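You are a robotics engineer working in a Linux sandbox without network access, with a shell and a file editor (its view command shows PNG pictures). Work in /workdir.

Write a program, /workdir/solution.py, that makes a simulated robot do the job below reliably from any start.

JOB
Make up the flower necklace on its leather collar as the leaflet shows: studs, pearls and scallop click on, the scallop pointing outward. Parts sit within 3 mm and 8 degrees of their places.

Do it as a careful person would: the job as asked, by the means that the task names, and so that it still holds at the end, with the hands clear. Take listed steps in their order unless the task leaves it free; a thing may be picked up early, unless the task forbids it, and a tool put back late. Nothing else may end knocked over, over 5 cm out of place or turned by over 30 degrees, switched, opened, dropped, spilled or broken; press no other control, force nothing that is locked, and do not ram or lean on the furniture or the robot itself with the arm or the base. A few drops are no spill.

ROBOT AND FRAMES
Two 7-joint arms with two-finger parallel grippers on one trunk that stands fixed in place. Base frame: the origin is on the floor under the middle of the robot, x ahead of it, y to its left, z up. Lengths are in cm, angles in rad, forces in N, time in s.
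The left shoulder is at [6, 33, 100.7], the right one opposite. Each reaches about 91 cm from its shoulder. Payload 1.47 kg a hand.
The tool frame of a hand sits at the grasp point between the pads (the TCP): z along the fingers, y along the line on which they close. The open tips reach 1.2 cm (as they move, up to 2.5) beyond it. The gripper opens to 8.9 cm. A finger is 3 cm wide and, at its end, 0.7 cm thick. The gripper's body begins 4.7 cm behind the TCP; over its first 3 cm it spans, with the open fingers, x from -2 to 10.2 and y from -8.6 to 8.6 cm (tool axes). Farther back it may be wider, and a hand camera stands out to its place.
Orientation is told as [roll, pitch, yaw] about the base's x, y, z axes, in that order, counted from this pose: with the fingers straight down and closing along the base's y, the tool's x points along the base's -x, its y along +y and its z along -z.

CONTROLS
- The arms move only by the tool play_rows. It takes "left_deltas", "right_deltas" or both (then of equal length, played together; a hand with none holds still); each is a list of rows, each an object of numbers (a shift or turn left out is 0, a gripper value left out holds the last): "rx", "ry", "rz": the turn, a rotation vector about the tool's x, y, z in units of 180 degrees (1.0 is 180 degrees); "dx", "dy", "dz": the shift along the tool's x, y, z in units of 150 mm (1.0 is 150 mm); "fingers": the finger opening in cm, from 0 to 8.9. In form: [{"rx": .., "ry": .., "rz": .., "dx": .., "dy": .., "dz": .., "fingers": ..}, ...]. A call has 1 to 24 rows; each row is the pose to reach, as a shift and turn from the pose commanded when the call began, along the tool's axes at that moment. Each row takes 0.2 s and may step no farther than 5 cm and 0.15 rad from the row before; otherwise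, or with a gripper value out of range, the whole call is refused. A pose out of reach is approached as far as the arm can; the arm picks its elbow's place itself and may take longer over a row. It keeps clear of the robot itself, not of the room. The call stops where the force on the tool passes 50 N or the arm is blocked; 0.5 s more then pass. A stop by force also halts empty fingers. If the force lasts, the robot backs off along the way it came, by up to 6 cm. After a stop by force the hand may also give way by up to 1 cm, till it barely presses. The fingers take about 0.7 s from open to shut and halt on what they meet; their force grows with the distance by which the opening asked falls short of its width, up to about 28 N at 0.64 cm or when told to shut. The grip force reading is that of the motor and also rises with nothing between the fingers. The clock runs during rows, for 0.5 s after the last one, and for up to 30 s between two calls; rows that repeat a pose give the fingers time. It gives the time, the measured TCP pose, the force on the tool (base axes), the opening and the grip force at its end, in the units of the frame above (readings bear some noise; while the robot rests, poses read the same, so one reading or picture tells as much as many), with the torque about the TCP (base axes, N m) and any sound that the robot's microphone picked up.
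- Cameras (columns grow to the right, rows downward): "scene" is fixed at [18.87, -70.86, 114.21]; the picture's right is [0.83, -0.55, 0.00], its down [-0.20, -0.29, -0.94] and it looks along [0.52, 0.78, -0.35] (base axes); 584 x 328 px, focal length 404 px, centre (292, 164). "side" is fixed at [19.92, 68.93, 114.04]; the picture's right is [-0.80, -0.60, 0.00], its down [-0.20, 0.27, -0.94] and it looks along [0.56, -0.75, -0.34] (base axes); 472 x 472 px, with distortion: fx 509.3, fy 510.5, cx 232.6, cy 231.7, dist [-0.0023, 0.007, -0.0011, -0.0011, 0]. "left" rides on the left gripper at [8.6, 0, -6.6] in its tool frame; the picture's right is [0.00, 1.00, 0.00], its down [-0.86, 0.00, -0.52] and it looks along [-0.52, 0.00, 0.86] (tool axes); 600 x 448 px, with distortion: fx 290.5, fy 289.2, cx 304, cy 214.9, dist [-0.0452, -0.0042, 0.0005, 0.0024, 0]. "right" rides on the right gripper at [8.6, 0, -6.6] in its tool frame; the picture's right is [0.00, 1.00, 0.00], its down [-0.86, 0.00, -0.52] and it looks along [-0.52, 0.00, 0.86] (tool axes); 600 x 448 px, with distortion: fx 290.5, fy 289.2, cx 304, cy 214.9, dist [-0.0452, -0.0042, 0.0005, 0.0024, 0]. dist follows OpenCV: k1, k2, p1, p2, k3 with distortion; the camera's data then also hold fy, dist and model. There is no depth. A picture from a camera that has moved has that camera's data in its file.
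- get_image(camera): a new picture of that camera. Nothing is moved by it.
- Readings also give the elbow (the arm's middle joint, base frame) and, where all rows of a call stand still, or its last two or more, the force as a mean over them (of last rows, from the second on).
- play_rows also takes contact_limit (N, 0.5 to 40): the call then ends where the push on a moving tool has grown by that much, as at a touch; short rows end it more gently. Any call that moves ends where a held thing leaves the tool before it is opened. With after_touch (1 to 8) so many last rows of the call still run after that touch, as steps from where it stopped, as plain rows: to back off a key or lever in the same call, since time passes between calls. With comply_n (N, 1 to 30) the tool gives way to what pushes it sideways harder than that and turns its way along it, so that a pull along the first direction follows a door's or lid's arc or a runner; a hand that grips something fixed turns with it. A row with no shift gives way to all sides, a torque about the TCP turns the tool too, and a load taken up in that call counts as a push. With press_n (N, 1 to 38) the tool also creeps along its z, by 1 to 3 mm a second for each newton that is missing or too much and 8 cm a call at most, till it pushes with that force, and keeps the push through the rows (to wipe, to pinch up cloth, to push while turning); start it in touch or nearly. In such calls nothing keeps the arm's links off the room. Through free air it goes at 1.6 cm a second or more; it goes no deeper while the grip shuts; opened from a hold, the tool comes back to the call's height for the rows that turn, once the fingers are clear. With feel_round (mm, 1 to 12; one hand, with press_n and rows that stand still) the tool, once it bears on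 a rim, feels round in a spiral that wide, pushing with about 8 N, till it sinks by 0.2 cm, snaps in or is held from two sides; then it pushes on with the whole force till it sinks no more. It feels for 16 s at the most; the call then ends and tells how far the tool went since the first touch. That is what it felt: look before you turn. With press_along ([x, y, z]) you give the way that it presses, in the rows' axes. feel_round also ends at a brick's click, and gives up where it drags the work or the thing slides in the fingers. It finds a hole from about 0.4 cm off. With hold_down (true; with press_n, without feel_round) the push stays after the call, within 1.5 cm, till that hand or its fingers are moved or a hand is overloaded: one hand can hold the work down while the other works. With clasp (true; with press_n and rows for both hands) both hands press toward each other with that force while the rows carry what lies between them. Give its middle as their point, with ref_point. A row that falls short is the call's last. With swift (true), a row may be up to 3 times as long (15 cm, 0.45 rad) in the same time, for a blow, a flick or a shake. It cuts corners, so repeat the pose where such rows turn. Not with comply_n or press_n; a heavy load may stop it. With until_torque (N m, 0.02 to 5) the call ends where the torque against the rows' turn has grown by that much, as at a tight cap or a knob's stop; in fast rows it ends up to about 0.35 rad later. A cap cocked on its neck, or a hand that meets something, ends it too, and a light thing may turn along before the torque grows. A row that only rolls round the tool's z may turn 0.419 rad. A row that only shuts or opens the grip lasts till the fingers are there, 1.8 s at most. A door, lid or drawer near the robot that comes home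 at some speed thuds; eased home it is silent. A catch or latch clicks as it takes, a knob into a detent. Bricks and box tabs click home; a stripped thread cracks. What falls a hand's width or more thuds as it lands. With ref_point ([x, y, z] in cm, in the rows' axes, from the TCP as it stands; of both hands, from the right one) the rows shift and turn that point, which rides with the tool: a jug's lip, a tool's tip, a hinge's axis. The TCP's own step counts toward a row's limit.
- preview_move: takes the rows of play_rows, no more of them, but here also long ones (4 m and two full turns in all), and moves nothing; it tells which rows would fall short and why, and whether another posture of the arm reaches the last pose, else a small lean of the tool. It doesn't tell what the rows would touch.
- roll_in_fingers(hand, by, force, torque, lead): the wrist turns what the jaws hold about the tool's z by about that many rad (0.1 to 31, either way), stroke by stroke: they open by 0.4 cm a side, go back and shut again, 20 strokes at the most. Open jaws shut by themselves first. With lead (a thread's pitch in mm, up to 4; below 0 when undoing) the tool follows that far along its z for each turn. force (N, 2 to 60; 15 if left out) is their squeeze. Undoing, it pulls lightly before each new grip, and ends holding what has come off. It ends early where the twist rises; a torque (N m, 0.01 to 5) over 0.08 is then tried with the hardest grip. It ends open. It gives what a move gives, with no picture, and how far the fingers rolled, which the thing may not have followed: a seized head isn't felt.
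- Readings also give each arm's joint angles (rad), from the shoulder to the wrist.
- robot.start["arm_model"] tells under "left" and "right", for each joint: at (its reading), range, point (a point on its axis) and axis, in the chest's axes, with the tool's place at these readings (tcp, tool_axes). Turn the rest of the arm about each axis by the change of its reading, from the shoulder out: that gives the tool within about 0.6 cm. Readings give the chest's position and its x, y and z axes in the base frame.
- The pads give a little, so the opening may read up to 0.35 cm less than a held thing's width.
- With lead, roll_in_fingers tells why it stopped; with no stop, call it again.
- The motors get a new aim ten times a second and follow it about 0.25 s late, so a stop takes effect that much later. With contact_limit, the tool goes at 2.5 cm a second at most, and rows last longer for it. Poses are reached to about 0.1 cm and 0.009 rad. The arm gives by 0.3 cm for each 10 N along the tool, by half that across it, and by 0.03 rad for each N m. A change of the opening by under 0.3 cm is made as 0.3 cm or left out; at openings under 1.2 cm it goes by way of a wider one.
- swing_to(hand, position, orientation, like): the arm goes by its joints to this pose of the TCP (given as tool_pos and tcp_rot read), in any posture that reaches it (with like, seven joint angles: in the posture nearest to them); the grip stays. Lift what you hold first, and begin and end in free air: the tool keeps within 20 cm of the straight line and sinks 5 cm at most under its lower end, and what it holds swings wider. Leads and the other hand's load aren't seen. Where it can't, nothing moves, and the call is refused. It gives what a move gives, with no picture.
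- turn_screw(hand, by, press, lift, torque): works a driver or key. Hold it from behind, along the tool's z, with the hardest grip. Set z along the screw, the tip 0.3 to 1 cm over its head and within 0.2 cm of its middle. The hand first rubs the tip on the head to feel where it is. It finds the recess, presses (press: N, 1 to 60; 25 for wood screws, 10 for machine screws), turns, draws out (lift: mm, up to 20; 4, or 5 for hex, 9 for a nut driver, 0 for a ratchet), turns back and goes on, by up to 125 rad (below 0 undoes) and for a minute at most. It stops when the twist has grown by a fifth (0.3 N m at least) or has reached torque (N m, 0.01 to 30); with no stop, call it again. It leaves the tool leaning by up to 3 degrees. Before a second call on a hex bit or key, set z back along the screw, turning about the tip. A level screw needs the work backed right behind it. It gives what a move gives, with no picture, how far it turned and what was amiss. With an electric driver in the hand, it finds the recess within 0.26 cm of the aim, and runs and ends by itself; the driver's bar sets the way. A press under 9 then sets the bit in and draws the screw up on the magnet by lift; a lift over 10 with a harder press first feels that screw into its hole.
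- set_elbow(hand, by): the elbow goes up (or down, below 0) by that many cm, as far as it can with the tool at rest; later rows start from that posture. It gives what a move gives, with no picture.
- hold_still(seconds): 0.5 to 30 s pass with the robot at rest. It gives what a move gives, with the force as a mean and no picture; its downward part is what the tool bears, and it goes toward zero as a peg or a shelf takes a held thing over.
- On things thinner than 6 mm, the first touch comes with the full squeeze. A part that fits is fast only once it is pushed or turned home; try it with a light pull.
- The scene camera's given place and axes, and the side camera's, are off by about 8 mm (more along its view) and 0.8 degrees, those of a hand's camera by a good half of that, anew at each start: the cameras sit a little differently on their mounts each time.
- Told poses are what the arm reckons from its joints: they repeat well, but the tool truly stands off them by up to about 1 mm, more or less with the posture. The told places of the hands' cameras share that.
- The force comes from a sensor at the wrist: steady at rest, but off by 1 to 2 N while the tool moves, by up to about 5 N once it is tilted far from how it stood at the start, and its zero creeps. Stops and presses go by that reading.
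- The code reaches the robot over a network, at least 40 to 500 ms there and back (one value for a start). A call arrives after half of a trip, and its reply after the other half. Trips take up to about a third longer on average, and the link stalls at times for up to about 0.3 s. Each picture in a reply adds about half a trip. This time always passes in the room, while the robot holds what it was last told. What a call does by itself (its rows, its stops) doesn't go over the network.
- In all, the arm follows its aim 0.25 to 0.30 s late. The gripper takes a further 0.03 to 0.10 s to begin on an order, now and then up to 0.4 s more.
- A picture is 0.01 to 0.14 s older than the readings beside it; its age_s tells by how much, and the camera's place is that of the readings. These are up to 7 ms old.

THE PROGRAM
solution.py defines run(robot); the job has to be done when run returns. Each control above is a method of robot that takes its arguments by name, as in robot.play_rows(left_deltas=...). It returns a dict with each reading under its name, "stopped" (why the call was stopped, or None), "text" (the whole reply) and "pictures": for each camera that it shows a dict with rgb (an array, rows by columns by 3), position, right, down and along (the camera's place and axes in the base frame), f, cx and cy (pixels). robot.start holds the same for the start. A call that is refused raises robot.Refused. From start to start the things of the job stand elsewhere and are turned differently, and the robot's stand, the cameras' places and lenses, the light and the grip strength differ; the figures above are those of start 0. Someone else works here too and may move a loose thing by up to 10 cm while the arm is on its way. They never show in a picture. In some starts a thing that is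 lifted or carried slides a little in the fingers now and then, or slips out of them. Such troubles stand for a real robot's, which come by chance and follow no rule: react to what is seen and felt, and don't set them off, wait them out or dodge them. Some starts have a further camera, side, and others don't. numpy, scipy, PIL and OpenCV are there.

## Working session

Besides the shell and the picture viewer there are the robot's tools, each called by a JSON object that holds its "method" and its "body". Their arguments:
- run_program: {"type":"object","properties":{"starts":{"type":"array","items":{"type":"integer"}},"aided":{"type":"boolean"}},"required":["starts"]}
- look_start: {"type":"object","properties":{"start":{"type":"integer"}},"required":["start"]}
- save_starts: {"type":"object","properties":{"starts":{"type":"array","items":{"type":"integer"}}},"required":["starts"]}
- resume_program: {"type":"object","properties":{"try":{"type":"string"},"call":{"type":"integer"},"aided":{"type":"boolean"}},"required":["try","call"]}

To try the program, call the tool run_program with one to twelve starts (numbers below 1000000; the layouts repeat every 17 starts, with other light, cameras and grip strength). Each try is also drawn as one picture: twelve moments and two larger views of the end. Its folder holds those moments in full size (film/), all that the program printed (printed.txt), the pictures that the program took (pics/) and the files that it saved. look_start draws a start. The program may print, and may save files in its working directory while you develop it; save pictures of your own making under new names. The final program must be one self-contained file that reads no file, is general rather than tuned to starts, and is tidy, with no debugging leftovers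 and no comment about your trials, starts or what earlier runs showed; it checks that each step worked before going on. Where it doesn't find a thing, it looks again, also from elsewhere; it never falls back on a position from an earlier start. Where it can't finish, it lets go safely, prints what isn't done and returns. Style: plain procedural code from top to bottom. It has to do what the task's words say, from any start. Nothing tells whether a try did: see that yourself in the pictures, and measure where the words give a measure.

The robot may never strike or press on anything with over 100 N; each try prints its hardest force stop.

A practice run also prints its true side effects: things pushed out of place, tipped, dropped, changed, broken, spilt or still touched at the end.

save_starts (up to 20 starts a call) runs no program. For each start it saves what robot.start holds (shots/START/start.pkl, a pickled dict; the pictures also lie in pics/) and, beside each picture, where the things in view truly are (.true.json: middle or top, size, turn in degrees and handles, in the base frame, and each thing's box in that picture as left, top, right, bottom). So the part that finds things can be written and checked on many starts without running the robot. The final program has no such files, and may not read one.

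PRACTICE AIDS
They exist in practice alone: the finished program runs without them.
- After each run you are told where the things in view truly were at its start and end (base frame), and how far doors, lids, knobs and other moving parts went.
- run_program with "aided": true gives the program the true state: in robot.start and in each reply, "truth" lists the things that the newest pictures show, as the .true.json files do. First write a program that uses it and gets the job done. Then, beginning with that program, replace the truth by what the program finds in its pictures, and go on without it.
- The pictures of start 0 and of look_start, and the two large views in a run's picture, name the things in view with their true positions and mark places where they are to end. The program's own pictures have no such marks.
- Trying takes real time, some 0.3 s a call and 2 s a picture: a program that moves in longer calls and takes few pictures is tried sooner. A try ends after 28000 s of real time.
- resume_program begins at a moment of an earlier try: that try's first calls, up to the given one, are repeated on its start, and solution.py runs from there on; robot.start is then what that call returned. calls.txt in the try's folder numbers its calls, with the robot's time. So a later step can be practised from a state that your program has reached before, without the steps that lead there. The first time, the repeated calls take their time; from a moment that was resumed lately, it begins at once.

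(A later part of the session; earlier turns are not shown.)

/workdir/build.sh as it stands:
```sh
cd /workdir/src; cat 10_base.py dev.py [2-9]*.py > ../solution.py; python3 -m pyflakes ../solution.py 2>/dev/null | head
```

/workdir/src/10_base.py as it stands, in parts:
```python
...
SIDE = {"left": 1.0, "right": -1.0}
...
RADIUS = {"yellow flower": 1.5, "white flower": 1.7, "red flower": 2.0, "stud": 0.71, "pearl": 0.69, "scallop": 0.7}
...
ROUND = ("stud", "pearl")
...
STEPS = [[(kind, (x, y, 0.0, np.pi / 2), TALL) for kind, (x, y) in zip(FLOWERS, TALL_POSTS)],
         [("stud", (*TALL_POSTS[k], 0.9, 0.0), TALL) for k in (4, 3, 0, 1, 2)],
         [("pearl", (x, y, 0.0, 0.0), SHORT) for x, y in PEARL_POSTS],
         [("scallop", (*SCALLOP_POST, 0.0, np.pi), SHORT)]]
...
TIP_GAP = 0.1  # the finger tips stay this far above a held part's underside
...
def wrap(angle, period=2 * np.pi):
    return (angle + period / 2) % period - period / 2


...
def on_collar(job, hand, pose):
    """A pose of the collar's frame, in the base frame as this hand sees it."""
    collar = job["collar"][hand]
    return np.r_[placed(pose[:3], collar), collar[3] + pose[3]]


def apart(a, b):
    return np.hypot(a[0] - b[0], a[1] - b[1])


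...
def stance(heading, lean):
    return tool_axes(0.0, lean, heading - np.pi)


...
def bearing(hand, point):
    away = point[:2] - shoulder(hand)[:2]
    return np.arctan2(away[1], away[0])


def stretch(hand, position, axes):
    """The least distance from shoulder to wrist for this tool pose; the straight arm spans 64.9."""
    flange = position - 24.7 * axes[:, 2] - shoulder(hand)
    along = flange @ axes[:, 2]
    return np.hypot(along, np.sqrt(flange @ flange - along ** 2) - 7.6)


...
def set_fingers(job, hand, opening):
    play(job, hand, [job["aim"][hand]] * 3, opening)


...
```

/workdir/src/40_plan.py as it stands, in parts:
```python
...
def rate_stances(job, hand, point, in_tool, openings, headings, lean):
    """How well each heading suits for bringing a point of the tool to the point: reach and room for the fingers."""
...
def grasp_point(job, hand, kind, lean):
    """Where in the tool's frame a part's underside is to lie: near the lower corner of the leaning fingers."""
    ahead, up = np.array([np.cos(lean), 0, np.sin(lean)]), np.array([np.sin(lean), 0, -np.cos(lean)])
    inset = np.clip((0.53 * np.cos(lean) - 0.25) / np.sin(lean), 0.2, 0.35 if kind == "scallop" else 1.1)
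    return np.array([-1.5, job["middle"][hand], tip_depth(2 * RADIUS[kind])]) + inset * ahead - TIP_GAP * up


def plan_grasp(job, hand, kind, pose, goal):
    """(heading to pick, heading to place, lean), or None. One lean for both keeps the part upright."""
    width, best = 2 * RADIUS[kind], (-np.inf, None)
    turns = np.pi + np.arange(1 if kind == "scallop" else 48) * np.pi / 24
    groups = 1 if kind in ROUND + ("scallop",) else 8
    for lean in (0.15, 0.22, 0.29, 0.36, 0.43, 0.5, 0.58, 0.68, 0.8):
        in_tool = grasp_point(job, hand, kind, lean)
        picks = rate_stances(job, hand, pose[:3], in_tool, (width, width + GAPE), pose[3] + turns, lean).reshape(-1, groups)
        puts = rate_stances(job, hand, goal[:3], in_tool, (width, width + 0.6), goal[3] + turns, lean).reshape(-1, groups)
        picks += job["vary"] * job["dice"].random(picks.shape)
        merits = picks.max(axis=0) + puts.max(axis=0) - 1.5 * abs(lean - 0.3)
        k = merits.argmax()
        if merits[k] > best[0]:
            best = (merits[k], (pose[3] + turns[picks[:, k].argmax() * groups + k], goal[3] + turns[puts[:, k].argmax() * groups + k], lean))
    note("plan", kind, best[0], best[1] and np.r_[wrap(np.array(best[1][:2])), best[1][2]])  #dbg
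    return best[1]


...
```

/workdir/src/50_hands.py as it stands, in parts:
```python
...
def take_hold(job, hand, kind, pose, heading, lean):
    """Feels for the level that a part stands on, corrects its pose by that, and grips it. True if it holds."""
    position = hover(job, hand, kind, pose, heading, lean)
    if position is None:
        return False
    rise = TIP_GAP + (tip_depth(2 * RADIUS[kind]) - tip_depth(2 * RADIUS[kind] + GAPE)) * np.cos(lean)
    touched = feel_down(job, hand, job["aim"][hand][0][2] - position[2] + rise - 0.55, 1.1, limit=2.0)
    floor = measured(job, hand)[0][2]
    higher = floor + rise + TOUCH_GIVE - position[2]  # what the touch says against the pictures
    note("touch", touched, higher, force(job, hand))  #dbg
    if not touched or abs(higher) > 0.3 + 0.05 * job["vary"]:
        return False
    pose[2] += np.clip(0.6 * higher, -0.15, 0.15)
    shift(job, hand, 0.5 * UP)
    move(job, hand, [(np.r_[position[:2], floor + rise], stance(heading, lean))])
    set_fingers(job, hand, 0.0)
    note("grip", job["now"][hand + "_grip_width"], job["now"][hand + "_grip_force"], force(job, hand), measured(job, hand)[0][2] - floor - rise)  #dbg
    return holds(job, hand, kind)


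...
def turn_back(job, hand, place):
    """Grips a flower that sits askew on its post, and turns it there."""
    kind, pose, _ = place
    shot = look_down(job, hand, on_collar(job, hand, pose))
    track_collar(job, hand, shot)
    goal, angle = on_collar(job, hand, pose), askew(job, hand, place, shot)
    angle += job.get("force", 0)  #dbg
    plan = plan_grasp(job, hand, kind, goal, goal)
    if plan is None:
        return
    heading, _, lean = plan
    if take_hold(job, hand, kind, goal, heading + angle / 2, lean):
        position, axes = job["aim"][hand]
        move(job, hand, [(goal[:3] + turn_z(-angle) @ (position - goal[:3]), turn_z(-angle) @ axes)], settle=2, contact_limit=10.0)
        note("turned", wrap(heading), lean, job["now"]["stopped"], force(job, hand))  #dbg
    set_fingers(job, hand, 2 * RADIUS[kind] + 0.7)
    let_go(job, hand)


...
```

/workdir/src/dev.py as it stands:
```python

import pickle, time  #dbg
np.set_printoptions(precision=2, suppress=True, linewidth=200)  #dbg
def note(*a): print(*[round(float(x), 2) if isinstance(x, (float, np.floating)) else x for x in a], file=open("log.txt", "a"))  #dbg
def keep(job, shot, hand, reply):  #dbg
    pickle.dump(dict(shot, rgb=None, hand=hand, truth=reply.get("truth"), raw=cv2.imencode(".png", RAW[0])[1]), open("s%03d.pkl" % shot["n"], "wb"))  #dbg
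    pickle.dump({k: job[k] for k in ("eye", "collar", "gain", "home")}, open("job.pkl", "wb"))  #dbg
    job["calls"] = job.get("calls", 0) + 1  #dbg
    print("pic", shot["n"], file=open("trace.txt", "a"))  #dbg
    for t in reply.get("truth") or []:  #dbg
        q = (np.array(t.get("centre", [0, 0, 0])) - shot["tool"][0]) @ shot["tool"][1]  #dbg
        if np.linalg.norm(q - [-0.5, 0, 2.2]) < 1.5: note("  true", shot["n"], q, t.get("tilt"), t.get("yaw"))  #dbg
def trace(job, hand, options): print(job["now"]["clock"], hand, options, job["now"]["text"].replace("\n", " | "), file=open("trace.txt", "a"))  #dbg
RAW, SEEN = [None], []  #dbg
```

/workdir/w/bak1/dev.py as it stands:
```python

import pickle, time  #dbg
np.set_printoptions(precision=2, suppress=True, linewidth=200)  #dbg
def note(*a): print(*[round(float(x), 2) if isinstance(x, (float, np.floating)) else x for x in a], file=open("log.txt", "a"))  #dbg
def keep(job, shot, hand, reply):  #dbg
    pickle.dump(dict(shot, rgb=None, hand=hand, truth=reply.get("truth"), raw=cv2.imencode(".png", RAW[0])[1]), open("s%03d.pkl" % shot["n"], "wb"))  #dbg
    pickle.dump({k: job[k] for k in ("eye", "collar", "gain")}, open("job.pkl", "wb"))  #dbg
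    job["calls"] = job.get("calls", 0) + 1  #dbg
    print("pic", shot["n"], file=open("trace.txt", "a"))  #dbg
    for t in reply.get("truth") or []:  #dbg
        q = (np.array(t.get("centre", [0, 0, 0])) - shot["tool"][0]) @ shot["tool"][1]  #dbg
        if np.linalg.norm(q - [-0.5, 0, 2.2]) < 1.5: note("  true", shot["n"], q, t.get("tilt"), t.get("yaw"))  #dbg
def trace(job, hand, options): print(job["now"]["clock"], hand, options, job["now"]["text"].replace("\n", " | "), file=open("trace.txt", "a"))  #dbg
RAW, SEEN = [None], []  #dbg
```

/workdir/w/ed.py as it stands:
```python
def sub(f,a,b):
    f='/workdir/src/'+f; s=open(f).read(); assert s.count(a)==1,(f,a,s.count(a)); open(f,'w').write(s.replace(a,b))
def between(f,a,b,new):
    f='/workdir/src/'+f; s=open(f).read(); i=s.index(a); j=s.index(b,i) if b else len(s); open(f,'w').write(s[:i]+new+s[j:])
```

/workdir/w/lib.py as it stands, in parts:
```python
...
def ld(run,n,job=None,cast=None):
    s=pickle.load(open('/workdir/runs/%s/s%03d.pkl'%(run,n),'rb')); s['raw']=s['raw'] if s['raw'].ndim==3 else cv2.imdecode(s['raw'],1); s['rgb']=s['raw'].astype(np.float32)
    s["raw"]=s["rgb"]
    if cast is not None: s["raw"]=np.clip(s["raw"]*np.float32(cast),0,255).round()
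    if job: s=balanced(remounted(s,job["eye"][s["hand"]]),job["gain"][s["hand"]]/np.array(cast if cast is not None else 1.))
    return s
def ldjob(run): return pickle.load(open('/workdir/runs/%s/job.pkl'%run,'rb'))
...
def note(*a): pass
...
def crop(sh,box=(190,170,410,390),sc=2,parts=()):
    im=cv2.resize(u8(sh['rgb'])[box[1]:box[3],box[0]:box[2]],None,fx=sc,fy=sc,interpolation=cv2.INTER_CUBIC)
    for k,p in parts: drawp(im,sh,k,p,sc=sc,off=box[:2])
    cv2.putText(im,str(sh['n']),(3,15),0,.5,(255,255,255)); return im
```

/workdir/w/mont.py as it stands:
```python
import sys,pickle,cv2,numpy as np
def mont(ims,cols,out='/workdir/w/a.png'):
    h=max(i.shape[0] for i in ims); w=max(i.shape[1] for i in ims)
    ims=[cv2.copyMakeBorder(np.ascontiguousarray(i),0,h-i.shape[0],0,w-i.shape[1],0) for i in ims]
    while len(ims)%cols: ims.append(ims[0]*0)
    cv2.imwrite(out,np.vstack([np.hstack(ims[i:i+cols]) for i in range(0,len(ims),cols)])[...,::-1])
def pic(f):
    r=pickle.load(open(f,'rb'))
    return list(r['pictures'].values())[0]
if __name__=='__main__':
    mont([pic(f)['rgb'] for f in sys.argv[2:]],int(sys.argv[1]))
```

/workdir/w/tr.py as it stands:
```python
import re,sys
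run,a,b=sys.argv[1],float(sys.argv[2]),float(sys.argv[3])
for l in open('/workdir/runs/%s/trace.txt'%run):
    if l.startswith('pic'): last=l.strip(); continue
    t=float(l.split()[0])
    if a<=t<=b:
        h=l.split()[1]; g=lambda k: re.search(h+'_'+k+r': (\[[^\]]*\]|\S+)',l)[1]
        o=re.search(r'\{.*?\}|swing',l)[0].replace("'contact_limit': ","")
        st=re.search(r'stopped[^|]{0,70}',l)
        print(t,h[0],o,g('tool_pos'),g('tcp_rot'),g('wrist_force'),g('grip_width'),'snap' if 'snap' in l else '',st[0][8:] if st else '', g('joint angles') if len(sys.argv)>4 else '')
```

```bash
cd /workdir/w && python3 - <<'E'
from lib import *
import re
ims=[]
for run,t0 in (('017_start1103',194.2),('017_start2001',120.4),('017_start2006',156.0),('017_start2010',222.7)):
    job=ldjob(run); t=0; ns=[]
    for l in open('/workdir/runs/%s/trace.txt'%run):
        if l.startswith('pic'):
            if t>t0: ns.append(int(l.split()[1]))
        else: t=float(l.split()[0])
    a,b=ld(run,ns[1],job),ld(run,ns[2],job); c=ld(run,ns[3],job)
    for s in (a,b,c): print(run,s['n'],[(x['centre'],x['yaw'],x.get('tilt')) for x in s['truth'] if 'flower' in x['name'] and apart(x['centre'],a['tool'][0])<12 and x['centre'][2]<75.9])
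    ims+=[crop(a,(150,130,450,400),1.2),crop(b,(150,30,450,300),1.2)]
mont(ims,4)
E
python3 tr.py 017_start2006 160 182 | cut -c1-160;  python3 tr.py 017_start2010 226 245 | cut -c1-160
```

```text
017_start1103 42 [([66.5, -43.8, 75.2], -3.0, 0)]
017_start1103 43 [([69.6, -54.7, 74.4], 120.0, 0)]
017_start1103 44 [([69.6, -54.7, 74.4], 120.0, 0)]
017_start2001 25 [([67.0, 25.6, 75.2], -99.0, 0), ([59.1, 20.4, 75.2], -65.0, 0)]
017_start2001 26 [([67.1, 25.6, 75.2], -99.0, 0), ([61.3, 22.2, 75.2], -46.0, 0)]
017_start2001 27 [([67.1, 25.6, 75.2], -99.0, 0), ([61.3, 22.2, 75.2], -46.0, 0)]
017_start2006 32 [([66.4, 28.0, 75.2], -97.0, 0), ([58.6, 22.6, 75.2], -63.0, 0)]
017_start2006 33 [([66.4, 28.0, 75.2], -97.0, 0), ([59.6, 23.6, 75.2], -58.0, 0)]
017_start2006 34 [([66.4, 28.0, 75.2], -97.0, 0), ([59.6, 23.6, 75.2], -58.0, 0)]
017_start2010 44 [([58.1, -36.4, 75.2], -29.0, 0)]
017_start2010 45 [([58.5, -34.0, 75.2], -31.0, 0)]
017_start2010 46 [([58.5, -34.0, 75.2], -31.0, 0)]
160.8 l {} [52.3, 23.83, 85.23] [-0.002, 0.286, 2.948] [-0.4, 0.2, -0.2] 8.87   
163.6 l {} [58.39, 22.6, 79.97] [-0.002, 0.285, 2.957] [-0.4, 0.6, -0.4] 4.45   
165.2 l {} [58.42, 22.53, 79.98] [0.007, 0.289, 2.95] [-1.0, 0.0, 0.0] 4.45   
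168.6 l {2.0} [58.45, 22.58, 77.52] [0.005, 0.29, 2.95] [-0.7, 0.5, 0.3] 4.45  in row 13 (left hand): the force on the tool changed by as much as wa 
169.7 l {} [58.43, 22.61, 77.96] [0.007, 0.29, 2.95] [-0.7, 0.3, -0.1] 4.45   
170.8 l {} [58.42, 22.6, 77.76] [-0.007, 0.293, 2.946] [-1.4, 0.3, -0.1] 4.45   
172.4 l {} [58.9, 22.62, 78.46] [-0.002, 0.3, 2.951] [0.6, 1.2, 10.6] 0.0   
174.6 l {} [58.88, 22.65, 78.47] [-0.002, 0.302, 2.949] [-0.4, 0.2, -0.2] 4.39   
176.1 l {} [58.41, 22.62, 80.25] [-0.005, 0.29, 2.95] [-0.9, 0.3, -0.6] 4.39   
178.6 l {} [52.35, 22.91, 85.14] [0.0, 0.288, 3.082] [-0.9, 0.0, 0.1] 8.87   
181.7 l {} [59.44, 23.7, 79.98] [0.0, 0.291, 2.525] [-0.7, 0.1, -0.1] 4.39   
227.2 r {} [52.16, -38.91, 85.11] [0.005, 0.29, -2.732] [-0.2, 0.3, -0.2] 8.87   
229.9 r {} [57.84, -36.39, 79.95] [-0.005, 0.289, -2.728] [-0.1, 0.0, 0.1] 3.91   
231.4 r {} [57.88, -36.48, 79.99] [-0.005, 0.289, -2.728] [-0.1, 0.2, 0.0] 3.95   
234.5 r {2.0} [57.92, -36.49, 77.59] [-0.005, 0.289, -2.728] [-0.1, 0.1, 0.2] 3.91  in row 13 (right hand): the force on the tool changed by as much as w 
235.6 r {} [57.87, -36.46, 78.02] [-0.005, 0.289, -2.728] [-0.2, 0.0, -0.2] 3.95   
236.7 r {} [57.89, -36.45, 77.8] [0.003, 0.29, -2.724] [-0.1, 0.2, -0.1] 3.91   
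238.4 r {} [58.0, -36.5, 78.15] [0.007, 0.293, -2.725] [0.1, -0.1, 0.6] 0.0  in row 3 (right hand): the held thing left the tool; the commanded po 
240.1 r {} [58.0, -36.5, 78.15] [0.005, 0.293, -2.724] [0.0, 0.1, 0.4] 4.01   
241.6 r {} [57.99, -36.56, 80.65] [0.007, 0.295, -2.724] [-0.2, 0.2, -0.2] 4.01   
243.7 r {} [52.55, -38.01, 84.67] [0.0, 0.356, -2.857] [0.1, 0.1, 0.0] 8.87   
```

View /workdir/w/a.png

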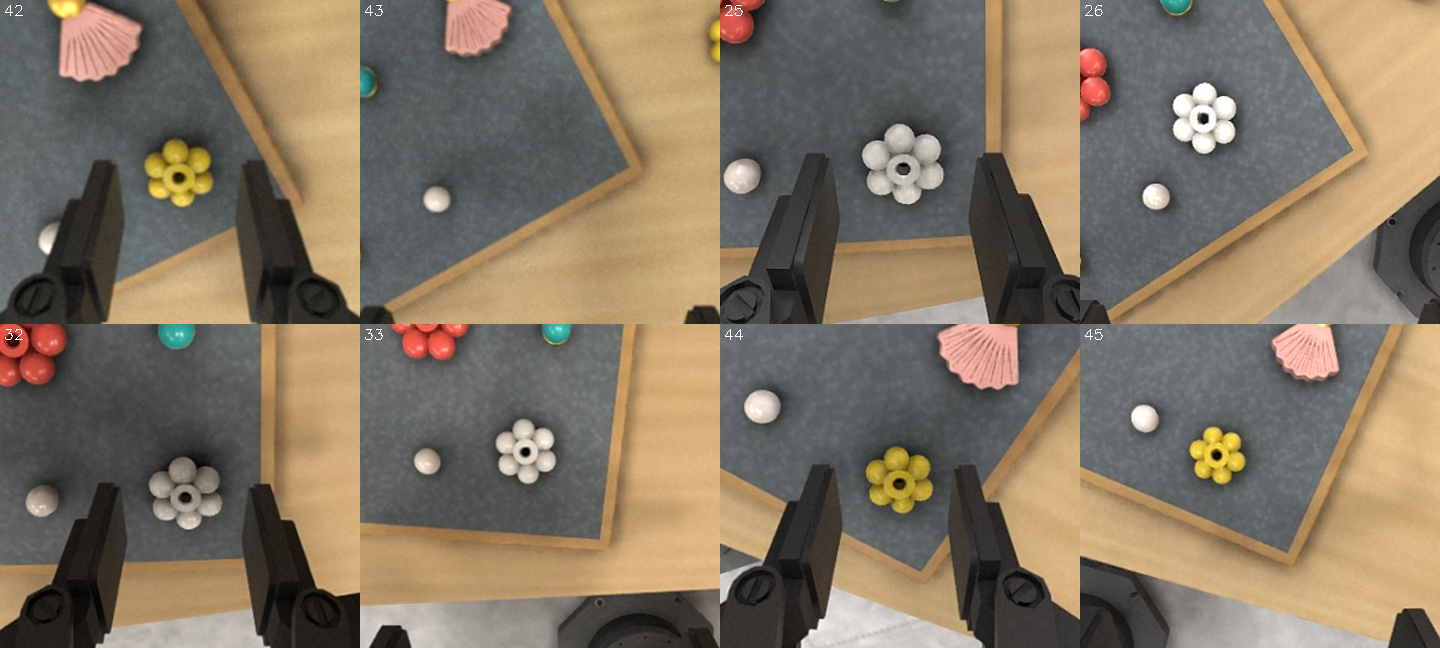

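```bash
cd /workdir/w && python3 - <<'E'
from ed import *
sub('40_plan.py','''    inset = np.clip((0.53 * np.cos(lean) - 0.25) / np.sin(lean), 0.2, 0.35 if kind == "scallop" else 1.1)
''','''    widest = (0.48 if "flower" in kind else 0.63) - TIP_GAP  # the pads reach 0.25 below the part's widest level
    inset = np.clip((widest * np.cos(lean) - 0.25) / np.sin(lean), 0.05, 0.35 if kind == "scallop" else 1.1)
''')
sub('40_plan.py','''    groups = 1 if kind in ROUND + ("scallop",) else 8
''','''    # A flower's headings fall in groups by how the petals meet the pads; two opposite tips hold best.
    insecure = 0.2 * (np.arange(8) - 4) ** 2 if "flower" in kind else np.zeros(1)
    groups = len(insecure)
''')
sub('40_plan.py','''puts.max(axis=0) - 1.5 * abs(lean - 0.3)''','''puts.max(axis=0) - insecure - 1.5 * abs(lean - 0.3)''')
sub('50_hands.py','''    set_fingers(job, hand, 0.0)
    note("grip"''','''    set_fingers(job, hand, 2 * RADIUS[kind] - 0.75)
    note("grip"''')
sub('50_hands.py','plan = plan_grasp(job, hand, kind, goal, goal)','plan = plan_grasp(job, hand, kind, goal + [0, 0, 0, angle], goal)')
sub('50_hands.py','if take_hold(job, hand, kind, goal, heading + angle / 2, lean):','if take_hold(job, hand, kind, goal, heading, lean):')
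E
cat > pl1.py <<'E'
from lib import *
import lib
job={'collar':dict.fromkeys(SIDE,np.array([71.7,-3,75.65,0])),'middle':dict.fromkeys(SIDE,0.),'loose':[],'ledges':[],'done':[],'vary':0,'dice':np.random.default_rng(0)}
rec=[]; lib.note=lambda *a: rec.append(a)
def show(hand,place,src):
    goal=on_collar(job,hand,place[1]); p=plan_grasp(job,hand,place[0],src,goal)
    if p is None: print(hand,place[0],None); return
    w=2*RADIUS[place[0]]; it=grasp_point(job,hand,place[0],p[2])
    m=rate_stances(job,hand,goal[:3],it,(w,w+.6),[p[1]],p[2])[0]; tw=abs(wrap(p[1]-bearing(hand,goal)))
    print(hand,place[0],place[1][:2],'pick %.2f put %.2f lean %.2f'%(wrap(p[0]),wrap(p[1]),p[2]),'off tips %.1f'%np.degrees(wrap(p[1]-goal[3]-np.pi/6,np.pi/3)),'room~%.2f'%((m+.2*tw)/4),'span %.1f'%stretch(hand,goal[:3]-stance(p[1],p[2])@it,stance(p[1],p[2])))
for place in STEPS[0]:
    for hand in SIDE:
        if place[1][1]*SIDE[hand]>=0 or 1: show(hand,place,np.array([66,30*SIDE[hand],74.9,.3]))
    job['done'].append(place)
print('turn back'); job['done']=sum(STEPS,[])
for place in STEPS[0]:
    hand="left" if place[1][1] > 0 else "right"; show(hand,place,on_collar(job,hand,place[1])+[0,0,0,.15])
E
python3 pl1.py
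```

```text
left yellow flower (1.87, 7.66) pick -0.22 put -1.05 lean 0.36 off tips -0.0 room~0.40 span 59.4
right yellow flower (1.87, 7.66) pick -0.22 put 1.05 lean 0.43 off tips 0.0 room~0.39 span 61.7
left white flower (-2.49, 4.955) pick -0.22 put -1.05 lean 0.29 off tips -0.0 room~0.40 span 57.5
right white flower (-2.49, 4.955) pick -0.22 put 0.00 lean 0.43 off tips 0.0 room~0.40 span 56.4
left red flower (-4.3, 0.0) pick -0.35 put -0.13 lean 0.29 off tips -7.5 room~0.40 span 57.7
right red flower (-4.3, 0.0) pick -0.35 put -0.13 lean 0.29 off tips -7.5 room~0.40 span 55.4
left white flower (-2.49, -4.955) pick -0.22 put 0.00 lean 0.43 off tips 0.0 room~0.40 span 59.9
right white flower (-2.49, -4.955) pick -0.09 put 0.13 lean 0.29 off tips 7.5 room~0.40 span 54.2
left yellow flower (1.87, -7.66) pick -0.22 put -1.05 lean 0.58 off tips -0.0 room~0.40 span 61.9
right yellow flower (1.87, -7.66) pick -0.22 put 1.05 lean 0.36 off tips 0.0 room~0.40 span 57.7
turn back
left yellow flower (1.87, 7.66) pick -0.90 put -1.05 lean 0.80 off tips -0.0 room~0.35 span 53.5
left white flower (-2.49, 4.955) pick -1.03 put -1.18 lean 0.68 off tips -7.5 room~0.40 span 52.7
right red flower (-4.3, 0.0) pick 0.15 put 0.00 lean 0.68 off tips 0.0 room~0.40 span 48.4
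right white flower (-2.49, -4.955) pick 1.20 put 1.05 lean 0.58 off tips 0.0 room~0.40 span 51.0
right yellow flower (1.87, -7.66) pick 1.07 put 0.92 lean 0.80 off tips -7.5 room~0.40 span 50.9
```

```bash
cd /workdir && sh build.sh; python3 -c "import ast;ast.parse(open('solution.py').read())"
```

```text
(no output)
```

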